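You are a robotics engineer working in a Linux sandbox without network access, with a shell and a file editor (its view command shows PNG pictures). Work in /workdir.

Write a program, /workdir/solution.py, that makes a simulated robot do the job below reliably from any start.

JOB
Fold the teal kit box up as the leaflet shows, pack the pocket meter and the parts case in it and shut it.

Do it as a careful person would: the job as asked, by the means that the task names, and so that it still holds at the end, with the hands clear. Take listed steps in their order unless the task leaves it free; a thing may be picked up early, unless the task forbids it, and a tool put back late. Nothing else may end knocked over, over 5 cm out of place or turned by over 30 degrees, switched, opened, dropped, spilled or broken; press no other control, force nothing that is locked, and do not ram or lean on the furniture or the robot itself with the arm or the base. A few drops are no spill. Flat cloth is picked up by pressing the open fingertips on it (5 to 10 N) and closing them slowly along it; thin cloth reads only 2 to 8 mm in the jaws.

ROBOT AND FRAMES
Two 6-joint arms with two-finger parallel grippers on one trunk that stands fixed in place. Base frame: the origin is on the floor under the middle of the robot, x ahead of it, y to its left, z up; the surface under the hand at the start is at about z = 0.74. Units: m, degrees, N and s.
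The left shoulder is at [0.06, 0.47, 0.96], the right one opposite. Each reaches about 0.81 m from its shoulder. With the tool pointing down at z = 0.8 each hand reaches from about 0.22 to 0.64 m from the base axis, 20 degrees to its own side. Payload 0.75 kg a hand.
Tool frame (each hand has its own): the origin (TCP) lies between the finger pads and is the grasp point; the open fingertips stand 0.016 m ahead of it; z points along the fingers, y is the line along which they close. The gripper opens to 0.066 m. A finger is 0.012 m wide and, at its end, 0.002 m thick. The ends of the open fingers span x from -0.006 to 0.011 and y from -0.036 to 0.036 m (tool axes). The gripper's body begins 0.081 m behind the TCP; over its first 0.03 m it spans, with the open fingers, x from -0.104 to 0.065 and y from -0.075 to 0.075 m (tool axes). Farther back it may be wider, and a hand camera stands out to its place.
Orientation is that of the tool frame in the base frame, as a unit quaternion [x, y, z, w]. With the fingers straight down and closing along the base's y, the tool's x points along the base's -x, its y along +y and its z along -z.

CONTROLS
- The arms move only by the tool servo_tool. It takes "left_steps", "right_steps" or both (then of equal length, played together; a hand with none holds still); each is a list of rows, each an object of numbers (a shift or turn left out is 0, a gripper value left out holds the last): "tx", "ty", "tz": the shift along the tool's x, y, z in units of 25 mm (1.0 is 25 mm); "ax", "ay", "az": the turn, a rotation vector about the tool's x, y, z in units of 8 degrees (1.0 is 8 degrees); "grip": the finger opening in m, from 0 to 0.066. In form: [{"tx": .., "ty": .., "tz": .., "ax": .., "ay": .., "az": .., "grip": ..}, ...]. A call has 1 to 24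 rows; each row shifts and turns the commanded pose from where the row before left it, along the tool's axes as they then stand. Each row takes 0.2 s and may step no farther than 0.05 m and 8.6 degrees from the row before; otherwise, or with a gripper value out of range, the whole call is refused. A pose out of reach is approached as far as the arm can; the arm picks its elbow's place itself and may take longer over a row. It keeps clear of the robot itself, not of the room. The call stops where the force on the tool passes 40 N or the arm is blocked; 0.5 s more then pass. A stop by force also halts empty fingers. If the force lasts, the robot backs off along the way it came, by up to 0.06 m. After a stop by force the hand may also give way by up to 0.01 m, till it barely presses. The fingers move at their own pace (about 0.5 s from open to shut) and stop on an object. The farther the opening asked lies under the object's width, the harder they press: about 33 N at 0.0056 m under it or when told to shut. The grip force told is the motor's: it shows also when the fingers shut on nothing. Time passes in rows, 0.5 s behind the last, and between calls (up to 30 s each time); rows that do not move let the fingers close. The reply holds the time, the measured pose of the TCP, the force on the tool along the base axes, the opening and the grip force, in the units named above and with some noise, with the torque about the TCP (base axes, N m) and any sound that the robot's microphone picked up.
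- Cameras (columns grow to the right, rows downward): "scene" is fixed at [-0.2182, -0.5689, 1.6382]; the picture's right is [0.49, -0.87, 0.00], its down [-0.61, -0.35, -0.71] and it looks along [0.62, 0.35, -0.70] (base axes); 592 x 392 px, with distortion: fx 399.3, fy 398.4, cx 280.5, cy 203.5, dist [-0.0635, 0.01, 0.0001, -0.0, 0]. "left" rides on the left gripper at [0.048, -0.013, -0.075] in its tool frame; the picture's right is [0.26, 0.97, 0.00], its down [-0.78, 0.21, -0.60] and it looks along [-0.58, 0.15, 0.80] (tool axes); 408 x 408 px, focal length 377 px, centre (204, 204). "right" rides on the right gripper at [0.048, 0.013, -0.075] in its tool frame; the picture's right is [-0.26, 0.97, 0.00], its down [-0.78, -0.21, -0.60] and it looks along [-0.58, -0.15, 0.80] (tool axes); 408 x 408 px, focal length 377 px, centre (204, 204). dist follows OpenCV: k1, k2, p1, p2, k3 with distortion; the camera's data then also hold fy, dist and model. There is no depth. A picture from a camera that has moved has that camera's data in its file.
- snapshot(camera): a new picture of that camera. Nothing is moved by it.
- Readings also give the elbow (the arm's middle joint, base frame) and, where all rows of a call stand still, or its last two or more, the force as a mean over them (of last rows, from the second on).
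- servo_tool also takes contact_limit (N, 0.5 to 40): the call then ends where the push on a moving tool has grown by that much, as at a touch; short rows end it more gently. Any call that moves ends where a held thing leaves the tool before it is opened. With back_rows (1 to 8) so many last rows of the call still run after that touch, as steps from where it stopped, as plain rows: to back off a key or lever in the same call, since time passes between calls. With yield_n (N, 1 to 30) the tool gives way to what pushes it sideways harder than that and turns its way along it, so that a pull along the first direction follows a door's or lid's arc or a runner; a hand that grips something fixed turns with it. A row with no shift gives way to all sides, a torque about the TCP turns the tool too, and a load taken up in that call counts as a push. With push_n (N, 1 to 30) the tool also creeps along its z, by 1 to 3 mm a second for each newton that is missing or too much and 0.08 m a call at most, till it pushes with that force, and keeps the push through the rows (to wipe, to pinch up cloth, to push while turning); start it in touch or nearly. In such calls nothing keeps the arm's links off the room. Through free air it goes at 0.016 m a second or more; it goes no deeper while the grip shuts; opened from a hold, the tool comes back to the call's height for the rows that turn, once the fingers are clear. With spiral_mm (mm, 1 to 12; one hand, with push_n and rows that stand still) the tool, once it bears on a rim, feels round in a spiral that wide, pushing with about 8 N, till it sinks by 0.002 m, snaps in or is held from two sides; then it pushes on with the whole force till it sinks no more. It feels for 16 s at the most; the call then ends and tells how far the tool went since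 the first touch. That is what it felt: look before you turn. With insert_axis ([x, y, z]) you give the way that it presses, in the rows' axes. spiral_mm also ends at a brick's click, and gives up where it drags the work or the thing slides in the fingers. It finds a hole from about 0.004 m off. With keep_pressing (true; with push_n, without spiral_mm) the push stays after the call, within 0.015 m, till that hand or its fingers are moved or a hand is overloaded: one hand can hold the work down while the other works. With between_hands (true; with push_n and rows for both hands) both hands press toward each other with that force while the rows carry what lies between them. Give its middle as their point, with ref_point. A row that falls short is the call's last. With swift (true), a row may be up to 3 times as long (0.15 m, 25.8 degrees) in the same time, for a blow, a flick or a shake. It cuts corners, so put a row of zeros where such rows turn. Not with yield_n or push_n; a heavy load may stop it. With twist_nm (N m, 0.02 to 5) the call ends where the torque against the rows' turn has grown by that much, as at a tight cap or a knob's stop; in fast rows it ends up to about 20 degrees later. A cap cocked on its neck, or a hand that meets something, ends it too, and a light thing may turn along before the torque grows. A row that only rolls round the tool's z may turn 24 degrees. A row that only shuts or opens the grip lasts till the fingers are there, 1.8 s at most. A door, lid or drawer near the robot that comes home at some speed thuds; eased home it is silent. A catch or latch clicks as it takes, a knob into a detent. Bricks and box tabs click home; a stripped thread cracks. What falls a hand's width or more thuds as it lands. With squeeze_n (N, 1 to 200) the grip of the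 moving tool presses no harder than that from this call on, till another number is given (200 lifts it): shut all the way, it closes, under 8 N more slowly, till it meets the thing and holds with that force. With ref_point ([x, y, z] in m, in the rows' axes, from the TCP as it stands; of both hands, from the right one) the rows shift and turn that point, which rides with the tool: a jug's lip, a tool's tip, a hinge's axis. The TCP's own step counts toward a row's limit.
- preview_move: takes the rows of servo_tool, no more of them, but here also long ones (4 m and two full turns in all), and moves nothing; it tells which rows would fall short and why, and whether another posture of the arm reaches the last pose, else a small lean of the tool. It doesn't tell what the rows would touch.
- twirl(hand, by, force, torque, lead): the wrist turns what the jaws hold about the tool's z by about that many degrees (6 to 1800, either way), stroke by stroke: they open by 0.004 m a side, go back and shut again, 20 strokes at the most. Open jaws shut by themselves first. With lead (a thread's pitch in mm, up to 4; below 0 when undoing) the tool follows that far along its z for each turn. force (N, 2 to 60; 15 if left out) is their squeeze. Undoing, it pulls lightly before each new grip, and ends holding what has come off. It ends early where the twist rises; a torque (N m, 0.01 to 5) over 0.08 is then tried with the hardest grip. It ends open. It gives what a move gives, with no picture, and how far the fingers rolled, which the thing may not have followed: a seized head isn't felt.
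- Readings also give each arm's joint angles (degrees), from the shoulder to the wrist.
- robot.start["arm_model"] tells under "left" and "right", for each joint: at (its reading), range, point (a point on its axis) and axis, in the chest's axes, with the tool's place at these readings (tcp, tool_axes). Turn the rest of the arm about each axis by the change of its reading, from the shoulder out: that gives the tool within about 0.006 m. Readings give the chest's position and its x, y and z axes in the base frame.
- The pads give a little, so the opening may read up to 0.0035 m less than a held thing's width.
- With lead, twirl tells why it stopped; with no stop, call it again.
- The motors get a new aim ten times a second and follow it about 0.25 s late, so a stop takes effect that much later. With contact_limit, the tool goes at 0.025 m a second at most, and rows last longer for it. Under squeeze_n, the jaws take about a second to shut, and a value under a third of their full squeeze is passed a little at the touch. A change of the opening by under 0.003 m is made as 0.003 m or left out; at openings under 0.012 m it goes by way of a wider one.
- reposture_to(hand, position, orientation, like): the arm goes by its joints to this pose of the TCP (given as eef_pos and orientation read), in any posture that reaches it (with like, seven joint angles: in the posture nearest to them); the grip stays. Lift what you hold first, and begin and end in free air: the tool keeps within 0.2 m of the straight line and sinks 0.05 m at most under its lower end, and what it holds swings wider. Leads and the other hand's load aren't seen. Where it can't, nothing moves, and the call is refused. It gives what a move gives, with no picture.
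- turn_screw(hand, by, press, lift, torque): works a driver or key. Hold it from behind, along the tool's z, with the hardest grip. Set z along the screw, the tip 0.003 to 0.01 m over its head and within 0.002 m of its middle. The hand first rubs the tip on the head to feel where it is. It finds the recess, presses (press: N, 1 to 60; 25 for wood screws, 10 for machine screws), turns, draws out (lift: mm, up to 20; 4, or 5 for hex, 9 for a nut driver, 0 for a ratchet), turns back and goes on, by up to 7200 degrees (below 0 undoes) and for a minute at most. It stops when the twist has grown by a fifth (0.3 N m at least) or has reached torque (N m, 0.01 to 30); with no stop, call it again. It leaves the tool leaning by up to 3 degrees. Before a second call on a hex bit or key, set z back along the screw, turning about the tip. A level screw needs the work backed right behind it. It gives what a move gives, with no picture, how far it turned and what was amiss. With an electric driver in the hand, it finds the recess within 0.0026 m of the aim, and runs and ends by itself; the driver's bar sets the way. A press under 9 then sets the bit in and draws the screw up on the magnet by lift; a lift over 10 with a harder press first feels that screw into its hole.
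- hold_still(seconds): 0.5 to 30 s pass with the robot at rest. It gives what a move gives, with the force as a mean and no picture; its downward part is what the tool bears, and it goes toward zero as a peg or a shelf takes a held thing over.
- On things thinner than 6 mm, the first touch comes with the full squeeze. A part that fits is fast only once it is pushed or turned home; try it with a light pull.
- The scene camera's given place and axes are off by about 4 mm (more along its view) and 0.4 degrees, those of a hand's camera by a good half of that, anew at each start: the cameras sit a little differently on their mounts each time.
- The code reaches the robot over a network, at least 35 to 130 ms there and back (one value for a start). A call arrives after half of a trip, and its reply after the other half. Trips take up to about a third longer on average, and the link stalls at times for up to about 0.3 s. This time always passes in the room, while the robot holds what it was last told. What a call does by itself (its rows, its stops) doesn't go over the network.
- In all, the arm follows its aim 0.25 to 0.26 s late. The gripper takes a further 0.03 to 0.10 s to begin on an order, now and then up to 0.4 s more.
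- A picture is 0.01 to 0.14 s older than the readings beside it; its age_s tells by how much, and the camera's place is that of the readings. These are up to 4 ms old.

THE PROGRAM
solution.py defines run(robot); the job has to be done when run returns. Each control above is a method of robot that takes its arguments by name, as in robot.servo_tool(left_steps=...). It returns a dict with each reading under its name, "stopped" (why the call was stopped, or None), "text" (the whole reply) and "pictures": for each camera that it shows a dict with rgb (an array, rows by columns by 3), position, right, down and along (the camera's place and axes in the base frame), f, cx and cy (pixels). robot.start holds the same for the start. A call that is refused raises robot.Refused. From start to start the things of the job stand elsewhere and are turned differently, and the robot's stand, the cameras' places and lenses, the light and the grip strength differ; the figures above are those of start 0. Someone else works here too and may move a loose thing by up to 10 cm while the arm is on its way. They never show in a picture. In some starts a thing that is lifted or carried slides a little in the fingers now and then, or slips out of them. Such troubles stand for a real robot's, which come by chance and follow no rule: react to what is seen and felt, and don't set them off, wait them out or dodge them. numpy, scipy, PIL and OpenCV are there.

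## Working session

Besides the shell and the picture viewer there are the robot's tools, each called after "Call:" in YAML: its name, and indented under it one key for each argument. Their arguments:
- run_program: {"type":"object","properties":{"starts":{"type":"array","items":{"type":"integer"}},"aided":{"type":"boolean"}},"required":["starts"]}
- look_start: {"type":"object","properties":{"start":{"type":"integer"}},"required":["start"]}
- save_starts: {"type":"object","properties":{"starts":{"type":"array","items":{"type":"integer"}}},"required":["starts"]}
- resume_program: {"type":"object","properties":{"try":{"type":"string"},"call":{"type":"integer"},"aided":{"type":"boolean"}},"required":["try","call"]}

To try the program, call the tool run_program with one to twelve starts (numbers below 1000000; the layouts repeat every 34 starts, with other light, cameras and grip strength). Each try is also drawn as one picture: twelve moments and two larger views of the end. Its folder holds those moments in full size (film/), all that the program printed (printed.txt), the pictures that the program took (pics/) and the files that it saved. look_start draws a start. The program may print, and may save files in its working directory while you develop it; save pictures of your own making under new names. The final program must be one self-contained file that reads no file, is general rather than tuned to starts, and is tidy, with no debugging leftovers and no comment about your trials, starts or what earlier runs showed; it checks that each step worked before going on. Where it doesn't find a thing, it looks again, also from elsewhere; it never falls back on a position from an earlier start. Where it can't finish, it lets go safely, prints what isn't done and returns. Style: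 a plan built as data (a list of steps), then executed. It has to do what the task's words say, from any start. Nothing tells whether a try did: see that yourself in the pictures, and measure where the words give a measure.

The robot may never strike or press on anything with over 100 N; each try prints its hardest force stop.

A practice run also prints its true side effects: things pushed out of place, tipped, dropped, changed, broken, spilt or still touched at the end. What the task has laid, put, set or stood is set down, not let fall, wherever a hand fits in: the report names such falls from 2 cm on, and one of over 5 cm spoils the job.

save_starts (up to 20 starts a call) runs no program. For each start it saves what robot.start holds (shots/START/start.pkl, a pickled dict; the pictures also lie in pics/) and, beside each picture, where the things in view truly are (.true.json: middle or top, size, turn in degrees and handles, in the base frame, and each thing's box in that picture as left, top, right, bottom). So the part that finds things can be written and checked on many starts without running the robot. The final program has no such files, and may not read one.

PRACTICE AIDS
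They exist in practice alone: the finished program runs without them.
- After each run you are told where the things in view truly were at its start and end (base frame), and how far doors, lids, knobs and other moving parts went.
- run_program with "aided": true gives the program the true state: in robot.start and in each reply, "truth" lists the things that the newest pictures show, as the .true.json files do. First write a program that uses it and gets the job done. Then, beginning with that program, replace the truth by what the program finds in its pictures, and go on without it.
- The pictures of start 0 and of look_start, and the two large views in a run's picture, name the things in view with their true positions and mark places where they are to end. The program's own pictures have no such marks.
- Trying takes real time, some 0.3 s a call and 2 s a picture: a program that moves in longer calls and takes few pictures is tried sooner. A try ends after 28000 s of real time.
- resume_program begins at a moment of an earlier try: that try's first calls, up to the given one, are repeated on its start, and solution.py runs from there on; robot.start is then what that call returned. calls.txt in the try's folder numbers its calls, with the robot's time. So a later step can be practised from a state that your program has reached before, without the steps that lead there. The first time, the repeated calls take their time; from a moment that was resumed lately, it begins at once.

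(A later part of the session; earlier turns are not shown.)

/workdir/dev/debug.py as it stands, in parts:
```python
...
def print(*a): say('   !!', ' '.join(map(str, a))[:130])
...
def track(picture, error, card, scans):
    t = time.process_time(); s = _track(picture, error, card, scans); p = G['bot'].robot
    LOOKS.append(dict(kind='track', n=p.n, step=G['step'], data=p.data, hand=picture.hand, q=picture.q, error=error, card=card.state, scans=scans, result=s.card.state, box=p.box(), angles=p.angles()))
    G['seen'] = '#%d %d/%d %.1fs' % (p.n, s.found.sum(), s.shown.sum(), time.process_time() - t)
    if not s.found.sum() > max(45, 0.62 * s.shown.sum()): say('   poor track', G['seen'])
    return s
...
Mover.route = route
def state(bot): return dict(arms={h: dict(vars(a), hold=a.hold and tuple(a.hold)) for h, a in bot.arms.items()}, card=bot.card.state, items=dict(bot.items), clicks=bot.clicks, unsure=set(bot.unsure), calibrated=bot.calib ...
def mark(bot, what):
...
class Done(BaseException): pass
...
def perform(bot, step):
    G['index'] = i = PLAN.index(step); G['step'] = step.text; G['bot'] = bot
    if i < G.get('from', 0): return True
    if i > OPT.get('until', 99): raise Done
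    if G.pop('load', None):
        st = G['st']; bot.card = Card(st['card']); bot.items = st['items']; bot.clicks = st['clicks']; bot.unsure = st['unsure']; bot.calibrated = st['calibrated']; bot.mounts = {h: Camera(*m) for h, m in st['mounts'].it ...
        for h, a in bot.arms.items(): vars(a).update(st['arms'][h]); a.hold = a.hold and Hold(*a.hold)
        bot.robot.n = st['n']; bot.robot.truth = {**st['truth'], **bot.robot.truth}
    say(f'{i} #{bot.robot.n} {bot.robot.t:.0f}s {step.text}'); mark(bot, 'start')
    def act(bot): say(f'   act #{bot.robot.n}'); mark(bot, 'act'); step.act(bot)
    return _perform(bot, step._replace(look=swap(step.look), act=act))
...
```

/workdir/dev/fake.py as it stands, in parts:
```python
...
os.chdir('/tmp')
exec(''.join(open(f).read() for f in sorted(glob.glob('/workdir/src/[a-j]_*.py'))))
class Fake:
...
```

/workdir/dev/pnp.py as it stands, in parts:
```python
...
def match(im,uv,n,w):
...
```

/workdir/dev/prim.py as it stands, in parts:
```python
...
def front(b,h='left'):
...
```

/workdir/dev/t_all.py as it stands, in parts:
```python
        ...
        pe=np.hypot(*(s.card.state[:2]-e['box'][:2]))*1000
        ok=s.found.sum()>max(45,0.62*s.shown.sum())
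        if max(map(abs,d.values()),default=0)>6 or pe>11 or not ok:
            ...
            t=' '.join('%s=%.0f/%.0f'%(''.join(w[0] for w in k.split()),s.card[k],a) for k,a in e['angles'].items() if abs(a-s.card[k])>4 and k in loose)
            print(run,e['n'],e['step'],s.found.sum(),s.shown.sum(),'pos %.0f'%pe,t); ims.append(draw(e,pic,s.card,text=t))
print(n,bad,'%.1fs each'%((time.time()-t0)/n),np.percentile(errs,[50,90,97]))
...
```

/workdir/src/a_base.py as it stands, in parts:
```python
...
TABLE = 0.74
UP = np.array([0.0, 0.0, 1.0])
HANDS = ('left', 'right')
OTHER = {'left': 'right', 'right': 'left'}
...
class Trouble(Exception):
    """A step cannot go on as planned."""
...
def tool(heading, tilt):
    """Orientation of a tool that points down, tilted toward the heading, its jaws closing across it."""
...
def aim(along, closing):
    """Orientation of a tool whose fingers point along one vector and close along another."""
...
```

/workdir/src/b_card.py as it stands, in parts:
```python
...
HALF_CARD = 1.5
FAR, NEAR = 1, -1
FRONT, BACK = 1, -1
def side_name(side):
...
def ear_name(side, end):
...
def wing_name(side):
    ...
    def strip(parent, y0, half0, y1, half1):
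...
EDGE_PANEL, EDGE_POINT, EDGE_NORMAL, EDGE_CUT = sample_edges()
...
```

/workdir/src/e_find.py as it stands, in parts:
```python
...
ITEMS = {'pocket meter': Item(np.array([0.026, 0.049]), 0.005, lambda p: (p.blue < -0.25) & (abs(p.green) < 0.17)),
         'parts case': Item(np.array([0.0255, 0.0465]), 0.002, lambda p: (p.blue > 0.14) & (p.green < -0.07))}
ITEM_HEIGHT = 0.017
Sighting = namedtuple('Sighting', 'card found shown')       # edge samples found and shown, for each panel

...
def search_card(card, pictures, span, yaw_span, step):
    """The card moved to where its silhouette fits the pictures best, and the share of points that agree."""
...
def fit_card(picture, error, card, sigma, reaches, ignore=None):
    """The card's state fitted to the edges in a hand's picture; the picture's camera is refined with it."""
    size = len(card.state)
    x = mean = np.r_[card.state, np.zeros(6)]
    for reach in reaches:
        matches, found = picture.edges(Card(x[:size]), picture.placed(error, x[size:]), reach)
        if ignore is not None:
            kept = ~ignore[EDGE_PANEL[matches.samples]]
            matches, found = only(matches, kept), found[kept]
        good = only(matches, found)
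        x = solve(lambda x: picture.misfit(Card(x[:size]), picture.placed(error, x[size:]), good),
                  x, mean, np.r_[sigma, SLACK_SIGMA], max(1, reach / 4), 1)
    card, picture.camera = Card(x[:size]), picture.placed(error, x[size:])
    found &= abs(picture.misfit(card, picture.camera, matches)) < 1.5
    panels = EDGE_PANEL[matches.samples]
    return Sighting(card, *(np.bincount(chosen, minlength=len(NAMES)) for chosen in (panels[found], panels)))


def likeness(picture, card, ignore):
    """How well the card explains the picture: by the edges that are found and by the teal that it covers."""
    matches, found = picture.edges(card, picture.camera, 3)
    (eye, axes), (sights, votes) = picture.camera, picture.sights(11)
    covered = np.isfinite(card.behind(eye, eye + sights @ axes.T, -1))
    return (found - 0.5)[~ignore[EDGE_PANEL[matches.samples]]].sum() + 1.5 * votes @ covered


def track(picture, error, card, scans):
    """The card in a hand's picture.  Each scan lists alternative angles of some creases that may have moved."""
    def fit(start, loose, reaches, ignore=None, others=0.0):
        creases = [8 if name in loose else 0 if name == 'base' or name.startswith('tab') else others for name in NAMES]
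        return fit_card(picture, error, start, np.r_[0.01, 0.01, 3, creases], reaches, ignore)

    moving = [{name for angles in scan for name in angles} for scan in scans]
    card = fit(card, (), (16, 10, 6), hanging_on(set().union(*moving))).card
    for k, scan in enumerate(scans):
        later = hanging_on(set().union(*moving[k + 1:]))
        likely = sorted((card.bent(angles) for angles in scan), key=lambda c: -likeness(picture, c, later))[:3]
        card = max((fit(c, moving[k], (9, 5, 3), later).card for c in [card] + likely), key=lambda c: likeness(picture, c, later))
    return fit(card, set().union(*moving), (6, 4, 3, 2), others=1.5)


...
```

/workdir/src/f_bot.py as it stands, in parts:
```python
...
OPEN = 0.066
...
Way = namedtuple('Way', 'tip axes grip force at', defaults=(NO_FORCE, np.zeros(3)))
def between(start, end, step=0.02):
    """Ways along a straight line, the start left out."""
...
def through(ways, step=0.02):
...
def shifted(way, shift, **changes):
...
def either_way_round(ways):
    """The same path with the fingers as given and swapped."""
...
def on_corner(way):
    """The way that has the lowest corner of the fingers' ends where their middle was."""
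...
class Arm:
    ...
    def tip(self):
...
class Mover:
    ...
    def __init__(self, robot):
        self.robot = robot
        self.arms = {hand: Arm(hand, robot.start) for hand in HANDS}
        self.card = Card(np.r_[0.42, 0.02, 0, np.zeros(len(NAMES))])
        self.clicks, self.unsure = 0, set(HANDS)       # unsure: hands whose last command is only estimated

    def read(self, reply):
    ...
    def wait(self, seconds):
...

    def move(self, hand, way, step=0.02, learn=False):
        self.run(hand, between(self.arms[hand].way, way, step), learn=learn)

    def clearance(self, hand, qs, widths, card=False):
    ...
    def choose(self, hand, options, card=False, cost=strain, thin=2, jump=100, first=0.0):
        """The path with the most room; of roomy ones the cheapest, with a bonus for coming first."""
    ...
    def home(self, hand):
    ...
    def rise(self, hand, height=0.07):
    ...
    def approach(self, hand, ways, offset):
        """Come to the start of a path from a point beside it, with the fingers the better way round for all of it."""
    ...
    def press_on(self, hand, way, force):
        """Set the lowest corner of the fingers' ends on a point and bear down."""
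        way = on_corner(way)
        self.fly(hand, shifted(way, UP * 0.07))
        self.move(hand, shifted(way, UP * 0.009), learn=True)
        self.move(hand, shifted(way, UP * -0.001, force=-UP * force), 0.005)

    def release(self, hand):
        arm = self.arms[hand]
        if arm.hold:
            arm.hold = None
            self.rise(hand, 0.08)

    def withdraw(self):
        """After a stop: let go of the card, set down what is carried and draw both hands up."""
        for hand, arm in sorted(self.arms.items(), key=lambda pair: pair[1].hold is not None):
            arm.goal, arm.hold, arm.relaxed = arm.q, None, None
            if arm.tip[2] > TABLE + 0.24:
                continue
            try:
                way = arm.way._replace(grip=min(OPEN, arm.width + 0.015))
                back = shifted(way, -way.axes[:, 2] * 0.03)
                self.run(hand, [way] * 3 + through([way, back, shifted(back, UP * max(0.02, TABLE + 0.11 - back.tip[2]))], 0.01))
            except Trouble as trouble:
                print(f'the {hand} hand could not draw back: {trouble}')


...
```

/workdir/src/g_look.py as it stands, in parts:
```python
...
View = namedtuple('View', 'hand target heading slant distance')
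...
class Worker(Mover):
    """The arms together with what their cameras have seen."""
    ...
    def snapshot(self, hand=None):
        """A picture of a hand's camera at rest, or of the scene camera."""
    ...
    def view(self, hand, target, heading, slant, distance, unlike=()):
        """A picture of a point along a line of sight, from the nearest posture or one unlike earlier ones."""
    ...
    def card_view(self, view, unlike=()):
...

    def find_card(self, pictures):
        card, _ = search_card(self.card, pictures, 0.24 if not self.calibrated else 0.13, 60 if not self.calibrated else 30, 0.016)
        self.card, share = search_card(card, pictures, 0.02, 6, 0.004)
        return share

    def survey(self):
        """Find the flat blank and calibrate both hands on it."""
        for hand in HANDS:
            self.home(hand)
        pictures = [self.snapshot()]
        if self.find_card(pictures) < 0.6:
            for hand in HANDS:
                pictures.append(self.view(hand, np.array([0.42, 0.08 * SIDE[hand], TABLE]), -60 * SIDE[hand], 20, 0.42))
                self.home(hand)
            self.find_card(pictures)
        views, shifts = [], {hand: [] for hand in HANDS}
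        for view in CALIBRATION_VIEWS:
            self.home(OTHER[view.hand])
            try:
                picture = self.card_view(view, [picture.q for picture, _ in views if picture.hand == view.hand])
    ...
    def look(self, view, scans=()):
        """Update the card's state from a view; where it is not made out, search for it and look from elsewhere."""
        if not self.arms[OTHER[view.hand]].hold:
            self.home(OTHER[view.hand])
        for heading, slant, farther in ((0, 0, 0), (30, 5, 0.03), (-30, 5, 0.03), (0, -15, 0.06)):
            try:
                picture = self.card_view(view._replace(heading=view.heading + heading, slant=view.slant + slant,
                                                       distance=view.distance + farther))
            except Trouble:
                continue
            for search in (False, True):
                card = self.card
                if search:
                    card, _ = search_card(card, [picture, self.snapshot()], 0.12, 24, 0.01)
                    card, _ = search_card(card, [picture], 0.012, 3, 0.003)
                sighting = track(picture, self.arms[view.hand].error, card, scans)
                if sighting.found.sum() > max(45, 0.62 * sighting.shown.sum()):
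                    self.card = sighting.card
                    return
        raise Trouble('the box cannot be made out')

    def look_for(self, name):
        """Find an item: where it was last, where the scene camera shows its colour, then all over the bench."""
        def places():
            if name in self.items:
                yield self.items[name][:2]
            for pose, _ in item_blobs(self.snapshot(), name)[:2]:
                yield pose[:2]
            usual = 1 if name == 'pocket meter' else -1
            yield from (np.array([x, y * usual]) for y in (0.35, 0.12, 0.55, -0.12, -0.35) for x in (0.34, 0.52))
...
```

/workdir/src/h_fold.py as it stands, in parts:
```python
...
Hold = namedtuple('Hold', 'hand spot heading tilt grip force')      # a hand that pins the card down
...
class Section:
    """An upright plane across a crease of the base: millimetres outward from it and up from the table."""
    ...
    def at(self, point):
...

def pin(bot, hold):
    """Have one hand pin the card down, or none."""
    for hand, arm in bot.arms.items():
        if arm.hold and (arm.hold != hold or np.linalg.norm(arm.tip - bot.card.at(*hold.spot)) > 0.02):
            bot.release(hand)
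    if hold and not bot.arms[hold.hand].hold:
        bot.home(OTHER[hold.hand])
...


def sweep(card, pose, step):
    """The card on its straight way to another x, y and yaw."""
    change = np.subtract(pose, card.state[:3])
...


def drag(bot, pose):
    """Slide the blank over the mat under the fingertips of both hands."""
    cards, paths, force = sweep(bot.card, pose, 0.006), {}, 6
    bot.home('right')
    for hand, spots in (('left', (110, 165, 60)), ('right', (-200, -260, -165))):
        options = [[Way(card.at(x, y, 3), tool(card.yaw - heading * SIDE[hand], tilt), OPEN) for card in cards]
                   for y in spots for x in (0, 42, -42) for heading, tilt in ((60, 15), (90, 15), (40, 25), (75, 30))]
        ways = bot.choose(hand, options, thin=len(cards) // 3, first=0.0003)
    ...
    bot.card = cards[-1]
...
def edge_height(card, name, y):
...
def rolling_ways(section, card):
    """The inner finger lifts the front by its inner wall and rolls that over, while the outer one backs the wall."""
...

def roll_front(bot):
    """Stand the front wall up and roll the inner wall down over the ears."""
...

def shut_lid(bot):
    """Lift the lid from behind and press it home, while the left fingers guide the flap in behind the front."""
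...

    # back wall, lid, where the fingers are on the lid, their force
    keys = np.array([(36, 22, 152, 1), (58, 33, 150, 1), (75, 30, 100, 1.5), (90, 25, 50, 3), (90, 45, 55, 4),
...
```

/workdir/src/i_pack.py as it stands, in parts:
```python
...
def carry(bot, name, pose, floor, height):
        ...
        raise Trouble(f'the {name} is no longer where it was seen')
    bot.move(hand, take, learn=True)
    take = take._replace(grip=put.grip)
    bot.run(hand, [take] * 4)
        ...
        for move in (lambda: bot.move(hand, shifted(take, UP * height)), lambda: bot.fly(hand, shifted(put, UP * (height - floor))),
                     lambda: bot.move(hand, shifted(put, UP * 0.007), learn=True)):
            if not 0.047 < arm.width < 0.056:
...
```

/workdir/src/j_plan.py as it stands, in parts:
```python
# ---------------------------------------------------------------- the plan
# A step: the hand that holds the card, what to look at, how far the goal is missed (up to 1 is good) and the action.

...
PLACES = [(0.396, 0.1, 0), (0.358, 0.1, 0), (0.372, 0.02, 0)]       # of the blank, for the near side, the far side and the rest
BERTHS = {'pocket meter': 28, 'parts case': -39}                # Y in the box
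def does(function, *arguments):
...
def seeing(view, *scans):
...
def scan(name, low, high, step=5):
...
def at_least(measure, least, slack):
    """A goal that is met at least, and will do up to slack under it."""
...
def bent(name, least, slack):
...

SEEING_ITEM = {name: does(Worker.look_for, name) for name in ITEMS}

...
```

View /workdir/view/a.png

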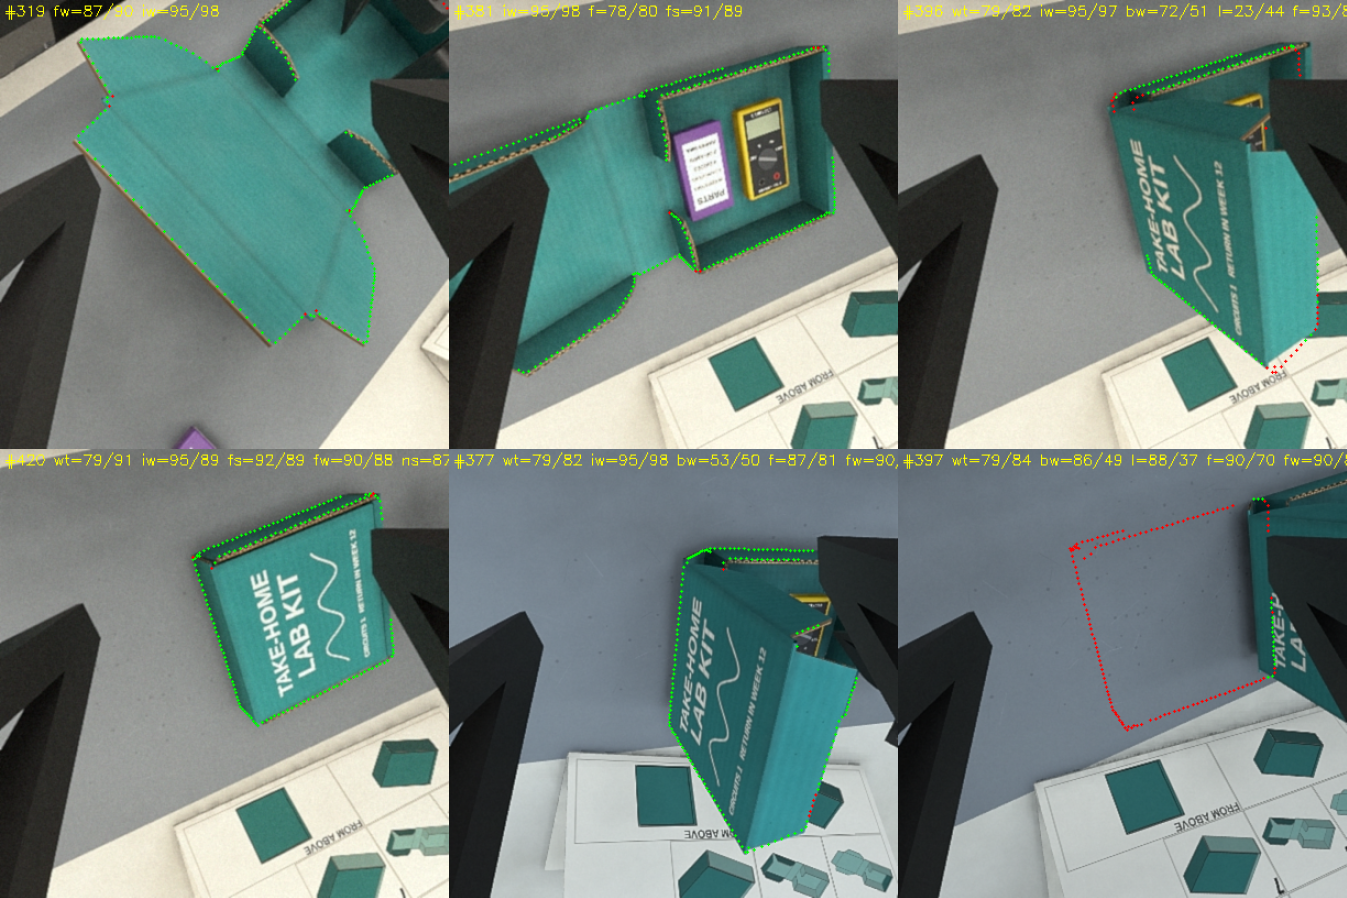

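```bash
cd /workdir; python3 - <<'E'
def edit(f,*pairs):
    p='/workdir/src/'+f; s=open(p).read()
    for a,b in pairs:
        if isinstance(a,tuple):
            i=s.index(a[0]); j=s.index(a[1],i) if a[1] else len(s); s=s[:i]+b+s[j:]
        else:
            assert s.count(a)==1,(f,a,s.count(a)); s=s.replace(a,b)
    open(p,'w').write(s)
open('/workdir/dev/ed.py','w').write('''def edit(f,*pairs):
    p=f if f.startswith('/') else '/workdir/src/'+f; s=open(p).read()
    for a,b in pairs:
        if isinstance(a,tuple):
            i=s.index(a[0]); j=s.index(a[1],i) if a[1] else len(s); s=s[:i]+b+s[j:]
        else:
            assert s.count(a)==1,(f,a,s.count(a)); s=s.replace(a,b)
    open(p,'w').write(s)
''')
edit('e_find.py',
("Sighting = namedtuple('Sighting', 'card found shown')       # edge samples found and shown, for each panel",
 "Sighting = namedtuple('Sighting', 'card share')         # the share of the card's edges in view that were found"),
(("    panels = EDGE_PANEL[matches.samples]\n    return Sighting","\n\n\ndef likeness"),"    return Sighting(card, found.sum() / max(len(found), 75))"),
("        card = max((fit(c, moving[k], (9, 5, 3), later).card for c in [card] + likely), key=lambda c: likeness(picture, c, later))\n",
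"""        fits = []
        for start in [card] + likely:
            fitted = fit(start, moving[k], (9, 5, 3), later).card
            fits.append((likeness(picture, fitted, later) + 5 * (start is card), fitted))
        card = max(fits, key=lambda entry: entry[0])[1]
"""))
edit('g_look.py',
(("    def find_card(","    def survey("),'''    def find_card(self, pictures, shapes=({},), yaw_span=30):
        """Search for the card's silhouette in any of some shapes (angles of creases); tell how well it fits."""
        card, _ = max((search_card(self.card.bent(angles), pictures, 0.24, yaw_span, 0.016) for angles in shapes),
                      key=lambda entry: entry[1])
        self.card, share = search_card(card, pictures, 0.02, 6, 0.004)
        return share

'''),
("if self.find_card(pictures) < 0.6:","if self.find_card(pictures, yaw_span=60) < 0.6:"),
("            self.find_card(pictures)\n","            self.find_card(pictures, yaw_span=60)\n"),
(("        for heading, slant, farther in ((0, 0, 0)","    def look_for("),'''        best = Sighting(self.card, 0)
        shapes = [{}] + (scans[0][::len(scans[0]) // 8 + 1] if scans else [])
        for heading, slant, farther in ((0, 0, 0), (30, 5, 0.03), (-30, 5, 0.03), (0, -15, 0.06)):
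            try:
                picture = self.card_view(view._replace(heading=view.heading + heading, slant=view.slant + slant,
                                                       distance=view.distance + farther))
            except Trouble:
                continue
            for search in (False, True):
                if search:
                    self.find_card([picture, self.snapshot()], shapes)
                best = max(best, track(picture, self.arms[view.hand].error, self.card, scans), key=lambda s: s.share)
                if best.share > 0.62:
                    self.card = best.card
                if best.share > 0.79:
                    return
        if best.share < 0.62:
            raise Trouble('the box cannot be made out')

'''))
edit('f_bot.py',
("        self.clicks, self.unsure = 0, set(HANDS)       # unsure: hands whose last command is only estimated\n",
 "        self.unsure = set(HANDS)            # hands whose last command is only estimated\n        self.clicks = self.presses = 0      # heard and made since the front was rolled\n"),
("""    def move(self, hand, way, step=0.02, learn=False):
        self.run(hand, between(self.arms[hand].way, way, step), learn=learn)
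""","""    def move(self, hand, way, step=0.02, **options):
        self.run(hand, between(self.arms[hand].way, way, step), **options)

    def sink(self, hand, way):
        \"\"\"Go down to a way, but stop at anything that is met.\"\"\"
        self.move(hand, shifted(self.arms[hand].way, UP * -0.008))
        self.move(hand, way, 0.01, learn=True, contact_limit=16)
"""),
(("        self.move(hand, shifted(way, UP * 0.009), learn=True)\n","\n    def release("),'''        self.sink(hand, shifted(way, UP * 0.008))
        self.run(hand, [shifted(way, UP * z / 1000, force=-UP * force * share)
                        for z, share in ((5, 0), (2, 0), (0, 0), (-0.7, 0.3), (-1.4, 0.6), (-2, 0.9))])
        if abs(self.arms[hand].tip[2] - way.tip[2]) > 0.008:
            raise Trouble(f'the {hand} hand has missed its place on the card')
'''),
("            if arm.tip[2] > TABLE + 0.24:","            if arm.tip[2] > TABLE + 0.16:"))
edit('h_fold.py',
(("def pin(bot, hold):","def sweep("),'''def pinned(bot, hold):
    """Whether the card is held as asked; any other hold is given up."""
    for hand, arm in bot.arms.items():
        if arm.hold and (arm.hold != hold or np.linalg.norm(arm.tip - bot.card.at(*hold.spot)) > 0.02):
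            bot.release(hand)
    return hold is None or bot.arms[hold.hand].hold == hold


def pin(bot, hold):
    """Have one hand pin the card down."""
    bot.home(OTHER[hold.hand])
    way = Way(bot.card.at(*hold.spot), tool(bot.card.yaw + hold.heading, hold.tilt), hold.grip)
    bot.press_on(hold.hand, bot.choose(hold.hand, either_way_round([way]), first=0.003)[0], hold.force)
    bot.arms[hold.hand].hold, bot.arms[hold.hand].pressing = hold, hold.force


'''),
("""    bot.home('right')
    for hand, spots in (('left', (110, 165, 60)), ('right', (-200, -260, -165))):
""","""    front = (110, 165, 60) if bot.card[ear_name(FAR, FRONT)] < 45 else (110, 165) if bot.card['front wall'] < 20 else (35,)
    back = (-200, -260, -165) if bot.card['back wall'] + bot.card['lid'] < 12 else (-35,)
    pinned(bot, None)
    bot.home('right')
    for hand, spots in (('left', front), ('right', back)):
"""),
("for y in spots for x in (0, 42, -42) for heading","for y in spots for x in ((0, 42, -42) if abs(y) > 50 else (0,))\n                   for heading"),
(("def roll_front(bot):","def shut_lid("),'''def astride(section, middle, z, opening, down=0.0):
    """The way of upright fingers on both sides of the front."""
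    return section.way((middle, z), 0, 0, (0, -down))._replace(grip=opening / 1000)


def roll_front(bot):
    """Stand the front wall up, roll the inner wall down over the ears and close the two walls together."""
    section = Section(bot.card, (0, 86.5), (0, 1))
    ways = rolling_ways(section, bot.card)
    bot.approach('left', ways, UP * 0.04 + section.outward * 0.01)
    bot.clicks = bot.presses = 0
    bot.run('left', ways[1:], 0.4)
    bot.card = bot.card.bent({'front wall': 90, 'wall top': 80, 'inner wall': 98})
    bot.run('left', [astride(section, HALF_CARD - span / 2, 4.5, opening) for span, opening in (
        (30, 27), (26, 21), (22, 15), (18, 10), (14, 5), (10, 1), (10, 1), (10, 1))], 0.4)
    if bot.arms['left'].width > 0.0125:
        raise Trouble('the inner wall has not gone down over the ears')
    seat_front(bot, section)


def seat_front(bot, section):
    """From astride the front, pinch it lightly and push the tabs down to their slots."""
    bot.run('left', [astride(section, -3.5, 7.5, 20)] * 2)
    try:
        bot.run('left', [astride(section, -3.5, 7.5 - k, 0, 2 * k) for k in [0] * 8 + [1, 2, 3, 4, 4]], squeeze_n=5)
    finally:
        bot.run('left', [astride(section, -3.5, 4.5, 30)] * 3, squeeze_n=200)
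    bot.rise('left', 0.075)


def lock_front(bot):
    """Press on the wall top, so that the tabs click into their slots; after a press in vain they are seated anew."""
    def way(z, force=0):
        return Way(bot.card.at(0, 81, z), aim(-UP, bot.card.x), 0.05, -UP * force)

    bot.home('right')
    if bot.presses:
        section = Section(bot.card, (0, 86.5), (0, 1))
        bot.approach('left', [astride(section, -8, 7.5, 44)], UP * 0.07)
        seat_front(bot, section)
    bot.approach('left', [way(57)], UP * 0.03)
    bot.run('left', [way(53 - force / 6, force) for force in (4, 4, 8, 8, 12, 12, 16, 16, 20, 20)])
    bot.card = bot.card.bent({'front wall': 90, 'wall top': 90, 'inner wall': 90})
    bot.presses += 1
    bot.rise('left')


'''),
(("    # back wall, lid, where the fingers are on the lid",None),'''    def stroke(keys):
        return [way(*key) for start, end in zip(keys, keys[1:]) for key in np.linspace(start, end, 7)[1:]]

    # back wall, lid, where the fingers are on the lid, their force
    keys = np.array([(36, 22, 152, 1), (58, 33, 150, 1), (75, 30, 100, 1.5), (90, 25, 50, 3), (90, 43, 55, 4), (90, 56, 66, 3)])
    slope = card['back wall'] + card['lid']
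    first = (card['back wall'], card['lid'], np.interp(slope, keys[:, :2].sum(1), keys[:, 2]), 0)
    lift = stroke([first, *keys[keys[:, :2].sum(1) > min(slope + 8, 145)]])
    tuck = stroke([keys[-1], (90, 70, 88, 3), (90, 82, 100, 3.5)])
    under = way(*first, 35)
    outside = shifted(under, section.outward * 0.04)
    pin(bot, Hold('left', (0, 83, 53), -90, 30, 0, 14))
    bot.approach('right', [outside] + lift + tuck, section.outward * 0.02 + UP * 0.1)
    bot.run('right', through([outside, under, way(*first, 12)], 0.012) + lift, 0.3)
    bot.card = card.bent({'back wall': 50, 'lid': 44})
    holder, bot.arms['left'].hold = bot.arms['left'].way, None

    def guide(*places):
        bot.run('left', through([on_corner(holder._replace(tip=card.at(0, y, z))) for y, z in places], 0.01))

    guide((83, 56), (83, 60), (76, 60), (75, 56))
    bot.run('right', tuck)
    guide((78, 58), (90, 75), (120, 105))
    bot.run('right', stroke([(90, 82, 100, 3.5), (90, 90, 120, 6)]))
    bot.wait(10)
    bot.card = card.bent({'back wall': 90, 'lid': 90, 'flap': 90, wing_name(FAR): 90, wing_name(NEAR): 90})
    bot.rise('right', 0.1)


'''))
edit('i_pack.py',
("    bot.move(hand, take, learn=True)\n","    bot.sink(hand, take)\n"),
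("lambda: bot.move(hand, shifted(put, UP * 0.007), learn=True)","lambda: bot.sink(hand, shifted(put, UP * 0.007))"))
edit('j_plan.py',
(("# A step:","BERTHS"),'''# A step: what to look at, how far its goal is missed (up to 1 is good), the action and how often to try it,
# where the blank has to lie for that and which hand holds it down.

Step = namedtuple('Step', 'text look miss act tries place hold', defaults=(4, None, None))
NEAR_PLACE, FAR_PLACE, LAST_PLACE = PLACES = [(0.396, 0.1, 0), (0.358, 0.1, 0), (0.372, 0.02, 0)]
'''),
(("SEEING_ITEM =",None),'''def off_place(bot, pose):
    return max(abs(bot.card.state[:3] - pose) / (0.01, 0.02, 3))


SEEING_ITEM = {name: does(Worker.look_for, name) for name in ITEMS}


def clearing_steps(poses, lane):
    return [Step(f'put the {name} out of the way', SEEING_ITEM[name],
                 does(in_the_way, name, poses, lane), does(park, name, poses, lane)) for name in ITEMS]


def placing_step(place):
    return Step('slide the blank within reach', seeing(View('left', (0, 30, 0), -90, 20, 0.36)),
                does(off_place, place), does(drag, place), 6)


def side_steps(side, place):
    name, hold = side_name(side), Hold('right', (-20 * side, -15, 3), 85 + 7 * side, 45, 0, 20)
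    look = seeing(View('left', (side * 100, 70, 10), -90 - side * 100, 30 - 5 * side, 0.26),
                  scan(name, 0, 110), *(scan(ear_name(side, end), -40, 20) for end in (FRONT, BACK)))
    return [Step(f'prise up the {name}', look, bent(name, 9, 2), does(prise_side, side), 8, place, hold),
            Step(f'raise the {name}', look, bent(name, 83.5, 3), does(raise_side, side), 4, place, hold)]


def ear_steps(hold, view, end):
    look = seeing(view, *(scan(ear_name(side, end), -42, 120, 6) for side in (FAR, NEAR)))
    return [Step(f'fold in the {ear_name(side, end)}', look, bent(ear_name(side, end), 85, 4),
                 does(fold_ear, view.hand, side, end), 4, LAST_PLACE, hold) for side in (FAR, NEAR)]


def front_steps():
    held = LAST_PLACE, Hold('right', (0, -30, 3), 88, 40, 0, 17)
    look = seeing(View('left', (0, 120, 15), -30, 35, 0.28),
                  [{'front wall': wall, 'wall top': roll / 2, 'inner wall': roll / 2}
                   for wall in (0, 3, 6, 10, 15, 20, 30, 40, 50, 60, 70, 80, 90) for roll in (0, 8, 16, 30, 50, 70, 90, 120, 150, 180)])
    return [Step('prise up the front', look, at_least(lambda card: edge_height(card, 'inner wall', 189), 8, 2), prise_front, 8, *held),
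            Step('roll the front over the ears', look, at_least(front_roll, 160, 5), roll_front, 4, *held),
            Step('lock the front', look, lambda bot: 0 if bot.presses and bot.clicks >= 2 else 3, lock_front)]


def lid_scan(slopes):
    return [{'back wall': slope * share, 'lid': slope * (1 - share)} for slope in slopes for share in (0.1, 0.4, 0.7, 1)]


def lid_steps():
    held = LAST_PLACE, Hold('left', (0, 28, 3), -90, 12, OPEN, 12)
    edge = seeing(View('right', (0, -250, 20), 90, 35, 0.33), lid_scan((0, 2, 4, 7, 10, 15, 20, 27, 35, 42, 50, 60)))
    whole = seeing(View('right', (0, -215, 65), 90, 20, 0.3), lid_scan(range(0, 60, 5)),
                   *(scan(wing_name(side), -20, 110) for side in (FAR, NEAR)), scan('flap', -30, 110))
    return [Step('prise up the lid', edge, at_least(lambda card: edge_height(card, 'flap', -339), 8, 2), prise_lid, 8, *held),
            Step('raise the lid', whole, at_least(lambda card: edge_height(card, 'lid', -299), 85, 20), raise_lid, 4, *held),
            *(Step(f'fold in the {wing_name(side)}', whole, bent(wing_name(side), 84, 4), does(fold_wing, side), 4, *held)
              for side in (FAR, NEAR)),
            Step('fold in the flap', whole, bent('flap', 77, 4), fold_flap, 4, *held)]


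def packing_step(name, y):
    def look(bot):
        bot.look(View('left', (0, 0, 20), -70, 20, 0.34))
        bot.look_for(name)

    return Step(f'pack the {name}', look, does(off_berth, name, y), does(pack, name, y), 6)


def shutting_step():
    look = seeing(View('right', (0, -70, 50), 35, 30, 0.4),
                  [{'back wall': wall, 'lid': lid} for wall in (0, 10, 20, 35, 50, 60, 70, 80, 90) for lid in range(0, 91, 10)])
    shut = at_least(lambda card: min(card['back wall'] + card['lid'] - 90, card['back wall'] + 3), 86, 2)
    return Step('shut the lid', look, shut, shut_lid, 5)


PLAN = [Step('find the blank', Worker.survey, lambda bot: 3 * (not bot.calibrated), lambda bot: None, 2),
        *(Step(f'find the {name}', SEEING_ITEM[name], lambda bot: 0, None, 2) for name in reversed(ITEMS)),
        *clearing_steps([NEAR_PLACE], False),
        placing_step(NEAR_PLACE),
        *clearing_steps(PLACES, True),
        *side_steps(NEAR, NEAR_PLACE),
        placing_step(FAR_PLACE),
        *side_steps(FAR, FAR_PLACE),
        placing_step(LAST_PLACE),
        *ear_steps(Hold('right', (0, -200, 3), 60, 15, OPEN, 10), View('left', (0, 100, 20), -90, 25, 0.3), FRONT),
        *ear_steps(Hold('left', (0, 165, 3), -60, 15, OPEN, 10), View('right', (0, -100, 20), 90, 25, 0.3), BACK),
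        *front_steps(),
        *lid_steps(),
        *(packing_step(name, y) for name, y in BERTHS.items()),
        shutting_step()]


def perform(bot, step):
    """Look, and slide, pin or act, until the step's goal is seen; tell whether it was."""
    tries = 0
    for _ in range(step.tries + 7):
        try:
            if step.look not in bot.seen:
                step.look(bot)
                bot.seen.add(step.look)
            miss = step.miss(bot)
            if miss <= 1 or tries == step.tries:
                return miss <= 2
            bot.seen.clear()
            if step.place and off_place(bot, step.place) > 2.5:
                drag(bot, step.place)
            elif not pinned(bot, step.hold):
                pin(bot, step.hold)
            else:
                tries += 1
                step.act(bot)
        except (Trouble, bot.robot.Refused) as trouble:
            print(f'{step.text}: {trouble}')
            bot.seen.clear()
            bot.withdraw()
    return False


def run(robot):
    bot = Worker(robot)
    for index, step in enumerate(PLAN):
        if not perform(bot, step):
            print('Not done:', '; '.join(step.text for step in PLAN[index:]))
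            break
    else:
        print('The box is folded, packed and shut.')
    for hand in HANDS:
        try:
            bot.release(hand)
            bot.home(hand)
        except (Trouble, robot.Refused) as trouble:
            print(f'the {hand} hand stays where it is: {trouble}')
'''))
edit('/workdir/dev/debug.py',
("'#%d %d/%d %.1fs' % (p.n, s.found.sum(), s.shown.sum(), time.process_time() - t)","'#%d %.2f' % (p.n, s.share)"),
("if not s.found.sum() > max(45, 0.62 * s.shown.sum()):","if not s.share > 0.79:"),
("clicks=bot.clicks,","clicks=bot.clicks, presses=bot.presses,"),
("bot.clicks = st['clicks'];","bot.clicks = st['clicks']; bot.presses = st.get('presses', 0);"))
edit('/workdir/dev/t_track.py',("s.found.sum(),s.shown.sum()","round(s.share,2)"))
edit('/workdir/dev/t_all.py',("s.found.sum()>max(45,0.62*s.shown.sum())","s.share>0.79"),("s.found.sum(),s.shown.sum()","round(s.share,2)"))
E
cat dev/fake.py; python3 dev/t_all.py 056_start0 056_start2 056_start3 056_start4 055_start1
```

```text
# kinematic stand-in: checks the planning on the saved starts
import sys,pickle,json,glob,os,numpy as np
os.chdir('/tmp')
exec(''.join(open(f).read() for f in sorted(glob.glob('/workdir/src/[a-j]_*.py'))))
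class Fake:
    class Refused(Exception): pass
    def __init__(s,k):
        s.start=pickle.load(open(f'/workdir/shots/{k}/start.pkl','rb')); s.cmd={h:forward(h,read_joints(s.start,h))[:2] for h in HANDS}; s.g={h:0.066 for h in HANDS}; s.t=0; s.n=0
    def reply(s):
        r=dict(text='',stopped=None,t=s.t); s.n+=1
        for h in HANDS:
            if inverse(h,*s.cmd[h]) is None: print('      cmd out of reach',h)
            p,R=forward(h,bot.arms[h].goal)[:2]
            r[h+'_eef_pos']=p; r[h+'_orientation']=Rotation.from_matrix(R).as_quat(); r[h+'_gripper_width']=max(s.g[h],0.002) if s.g[h]!=0.046 else 0.05
        return r
    def servo_tool(s,**kw):
        for h in HANDS:
            rows=kw.get(h+'_steps',[]); assert len(rows)<=24
            for r in rows:
                p,R=s.cmd[h]; d=np.array([r['tx'],r['ty'],r['tz']])*0.025; a=np.array([r['ax'],r['ay'],r['az']])*8; assert np.linalg.norm(d)<=0.05 and np.linalg.norm(a)<=8.6
                s.cmd[h]=(p+R@d,R@turn(a)); s.g[h]=r['grip']
        s.t+=0.5+0.2*max(len(kw.get(h+'_steps',[])) for h in HANDS); return s.reply()
    def reposture_to(s,hand,position,orientation): s.cmd[hand]=(np.array(position),Rotation.from_quat(orientation).as_matrix()); bot.arms[hand].goal=bot.arms[hand].q; return s.reply()
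    def hold_still(s,seconds): s.t+=seconds; return s.reply()
class Pic:
    green=blue=np.zeros((408,408)); clear=np.ones((408,408)); q=None
    def project(s,p): return np.full((len(p),2),100.)
def snap(self,hand=None): p=Pic(); p.q=hand and self.arms[hand].q; p.hand=hand; return p
Worker.snapshot=snap
def why(self,h,qs,w):
    arm,other=self.arms[h],self.arms[OTHER[h]].hull(); best=(9,)
    for q in qs:
        b=arm.hull(q,w); best=min(best,*[(round(v*1000),n,tuple(map(int,q))) for n,v in (('other',gap(b,other)-0.008),('stand',gap_to_stand(b)-0.004),('leaflet',gap_to_leaflet(b)+0.01),('joint',np.minimum(q-JOINT_LOW,JOINT_HIGH-q).min()/1000))])
    return best
_choose=Mover.choose
def choose(self,h,options,*a,**k):
    try: return _choose(self,h,options,*a,**k)
    except Trouble:
        for ways in options[:2]:
            try: qs=np.array([self.arms[h].joints(w) for w in ways]); print('      option',why(self,h,qs,0.03),'jump',abs(np.diff(qs,axis=0)).max() if len(qs)>1 else 0)
            except Trouble as e: print('      option',e)
        raise
Mover.choose=choose
_play=Mover.play
def play(self,paths,joints=None,**kw):
    joints=joints or {h:[self.arms[h].joints(w) for w in ws] for h,ws in paths.items()}
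    for h,qs in joints.items():
        if len(paths)==1 or not self.arms[h].hold:
            r=self.clearance(h,qs[::3]+qs[-1:],self.arms[h].grip if len(paths)>1 else max(w.grip for w in paths[h]))
            if r<-0.002 and self.calibrated: print('      %s tight %s %.0f'%(text,h,r*1000),why(self,h,qs,self.arms[h].grip),[f.name for f in __import__('traceback').extract_stack()][-4:-1],paths[h][-1].tip.round(3))
    _play(self,paths,joints,**kw)
Mover.play=play
_route=Mover.route
def route(self,h,g):
    r=_route(self,h,g)
    if r[0]<-0.004: print('      %s route %s %.0f'%(text,h,r[0]*1000))
    return r
Mover.route=route
for k in map(int,sys.argv[2:]):
    print('== start',k); T={}
    for f in glob.glob(f'/workdir/shots/{k}/pics/*.true.json'):
        t=json.load(open(f)); T.update({x['name']:x for x in t['things']})
    robot=Fake(k); bot=Worker(robot); b=T['teal kit box']; bot.card=bot.card.placed((*b['centre'][:2],(b['yaw']+360)%360-180))
    for n,d in (('pocket meter',(0.4,0.45,0)),('parts case',(0.45,-0.4,0))): bot.items[n]=np.array((*T[n]['centre'][:2],T[n]['yaw']) if n in T else d)
    def look_for(self,name):
        place=self.items[name][:2]; hand='left' if place[1]>0 else 'right'; self.home(OTHER[hand]); reach=place-shoulder(hand)[:2]
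        self.view(hand,np.r_[place,TABLE],np.degrees(np.arctan2(reach[1],reach[0])),np.interp(np.linalg.norm(reach),[0.35,0.6],[5,25]),0.3)
    Worker.look_for=look_for
    for i,step in enumerate(PLAN[:int(sys.argv[1])+1]):
        text=f'{i} {step.text}'
        try:
            if i==0:
                for h in HANDS: bot.home(h)
                qs={h:[] for h in HANDS}
                for v in CALIBRATION_VIEWS:
                    bot.home(OTHER[v.hand])
                    try: qs[v.hand].append(bot.card_view(v,qs[v.hand]).q)
                    except Trouble as e: print('      view',v,e)
                bot.calibrated=True; continue
            pin(bot,step.hold)
            if step.hold and len(sys.argv)==3: print('  hold',text,np.round(bot.arms[step.hold.hand].q))
            a=[c.cell_contents for c in step.look.__closure__]
            if isinstance(a[0][0],View):
                if not bot.arms[OTHER[a[0][0].hand]].hold: bot.home(OTHER[a[0][0].hand])
                bot.card_view(a[0][0])
            else: bot.look_for(a[0][0])
            if step.miss(bot)>1:
                was=dict(bot.items); step.act(bot)
                if 'way' in text: print('   ',text,*[np.round(d[step.text[8:-15]],2) for d in (was,bot.items)],step.miss(bot))
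            if 'roll' in text: bot.clicks=0
        except Trouble as e: print('   TROUBLE',text,e)
    print('   time',round(robot.t),'calls',robot.n)Traceback (most recent call last):
  File "<stdin>", line 325, in <module>
  File "<stdin>", line 2, in edit
FileNotFoundError: [Errno 2] No such file or directory: '/workdir/src//workdir/dev/debug.py'
Traceback (most recent call last):
  File "/workdir/dev/t_all.py", line 13, in <module>
    ok=s.found.sum()>max(45,0.62*s.shown.sum())
       ^^^^^^^
AttributeError: 'Sighting' object has no attribute 'found'. Did you mean: 'count'?
```

```bash
cd /workdir; python3 - <<'E'
exec(open('/workdir/dev/ed.py').read())
edit('/workdir/dev/debug.py',
("'#%d %d/%d %.1fs' % (p.n, s.found.sum(), s.shown.sum(), time.process_time() - t)","'#%d %.2f' % (p.n, s.share)"),
("if not s.found.sum() > max(45, 0.62 * s.shown.sum()):","if not s.share > 0.79:"),
("clicks=bot.clicks,","clicks=bot.clicks, presses=bot.presses,"),
("bot.clicks = st['clicks'];","bot.clicks = st['clicks']; bot.presses = st.get('presses', 0);"))
edit('/workdir/dev/t_track.py',("s.found.sum(),s.shown.sum()","round(s.share,2)"))
edit('/workdir/dev/t_all.py',("s.found.sum()>max(45,0.62*s.shown.sum())","s.share>0.79"),("s.found.sum(),s.shown.sum()","round(s.share,2)"))
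edit('/workdir/dev/fake.py',
("Worker.snapshot=snap\n","""Worker.snapshot=snap
lies_at=lambda *a:True
def look(self,view,scans=()):
    if not self.arms[OTHER[view.hand]].hold: self.home(OTHER[view.hand])
    self.card_view(view)
_look=Worker.look; Worker.look=look; _look_for=Worker.look_for
"""),
(("            pin(bot,step.hold)\n","                was=dict"),"""            def see():
                for c in step.look.__closure__:
                    if c.cell_contents is _look: c.cell_contents=look
                    if getattr(c.cell_contents,'__name__','')=='look_for': c.cell_contents=look_for
                step.look(bot)
            see()
            if not pinned(bot,step.hold): pin(bot,step.hold); see()
            if step.miss(bot)>1:
"""))
E
python3 dev/t_all.py 056_start0 056_start2 056_start3 056_start4 055_start1; timeout 400 python3 dev/fake.py 28 0 2 2>&1 | cut -c1-220
```

```text
056_start0 120 raise the near side 0.98 pos 5 nbe=10/-12
056_start0 158 raise the far side 0.97 pos 4 fbe=0/-13
056_start0 286 raise the lid 0.71 pos 5 bw=19/34 l=25/6
056_start2 135 raise the near side 0.94 pos 8 nbe=-0/-13
056_start2 315 raise the lid 0.12 pos 16 bw=60/29 l=0/10
056_start2 317 raise the lid 0.8 pos 5 bw=5/29 l=38/10
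056_start2 396 shut the lid 0.74 pos 5 bw=72/51 l=23/44
056_start2 397 shut the lid 0.0 pos 22 bw=90/51 l=90/44
056_start2 399 shut the lid 0.36 pos 40 bw=92/51 l=12/44
056_start2 400 shut the lid 0.0 pos 11 bw=70/51 l=30/44
056_start3 132 raise the near side 0.92 pos 6 nbe=15/-11
056_start3 178 raise the far side 0.94 pos 4 fbe=0/-11
056_start3 295 raise the lid 0.6 pos 5 bw=17/31 l=25/9
056_start3 296 raise the lid 0.05 pos 11 l=15/9
056_start3 298 raise the lid 0.76 pos 5 bw=4/31 l=38/9
056_start4 121 raise the near side 0.97 pos 6 nbe=-0/-10
056_start4 159 raise the far side 0.96 pos 3 fbe=1/-13
115 17 1.5s each [ 0.7    5.097 25.166]
== start 0
    3 put the pocket meter out of the way [ 0.44  0.3  27.  ] [0.52 0.38 0.  ] 0
      24 fold in the near wing tight right -8 (-8, 'joint', (47, -6, 147, 80, 10, 11)) ['fold_wing', 'bend', 'run'] [ 0.316 -0.192  0.861]
   time 927 calls 303
== start 2
      option a place is out of the left arm's reach
      option a place is out of the left arm's reach
      view View(hand='left', target=(0, 60, 0), heading=120, slant=15, distance=0.28) the left hand has no room for a move
    3 put the pocket meter out of the way [ 0.31  0.27 66.  ] [0.52 0.38 0.  ] 0
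    4 put the parts case out of the way [  0.36  -0.4  -47.  ] [ 0.52 -0.38  0.  ] 0
      24 fold in the near wing tight right -8 (-8, 'joint', (47, -6, 147, 80, 10, 11)) ['fold_wing', 'bend', 'run'] [ 0.316 -0.192  0.861]
   time 950 calls 316
```

```bash
cd /workdir; ./mk; cat > s <<'E'
#!/bin/bash
# s [run] : short summary of each start: repeated acts, troubles, end
d=$(ls -d /workdir/runs/*_start* | sort | tail -1); n=${1:-$(basename $d | cut -d_ -f1)}
for x in /workdir/runs/${n}_start${2:-*}; do echo "== $(basename $x)"; python3 - $x/out.txt <<'P'
import sys,re
steps=[];rep=[]
for l in open(sys.argv[1]):
    l=l.rstrip()
    if re.match(r'\d+ #',l): steps.append([l.split()[0],0])
    elif l.startswith('   act'): steps[-1][1]+=1
    elif l.startswith(('   !!','   >>','end','Trace')) or 'Error' in l or 'poor' in l: rep.append(f'  [{steps[-1][0]}] '+l.strip()[:135])
print('  acts',' '.join(f'{a}:{b}' for a,b in steps if b>1)); print('\n'.join(rep))
P
done; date
E
chmod +x s; ./s 056 2
```

```text
1846 solution.py
== 056_start2
  acts 8:2 11:2 19:2 28:2
  [18] >> #249 stopped in row 3 (right hand): the force on the tool passed its limit at 40 N (the readings are from after the stop); the comma
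  [18] !! prise up the front: the move was stopped: stopped in row 3 (right hand): the force on the tool passed its limit at 40 N (the readi
  [19] >> #282 heard: click, click
  [22] poor track #314 59/109 0.6s
  [22] poor track #315 58/109 0.8s
  [28] poor track #396 65/137 1.2s
  [28] poor track #397 85/182 1.1s
  [28] poor track #399 35/132 0.8s
  [28] !! The box is folded, packed and shut.
  [28] end #423 1147s real 1437s cpu 83s
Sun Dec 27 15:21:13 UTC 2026
```

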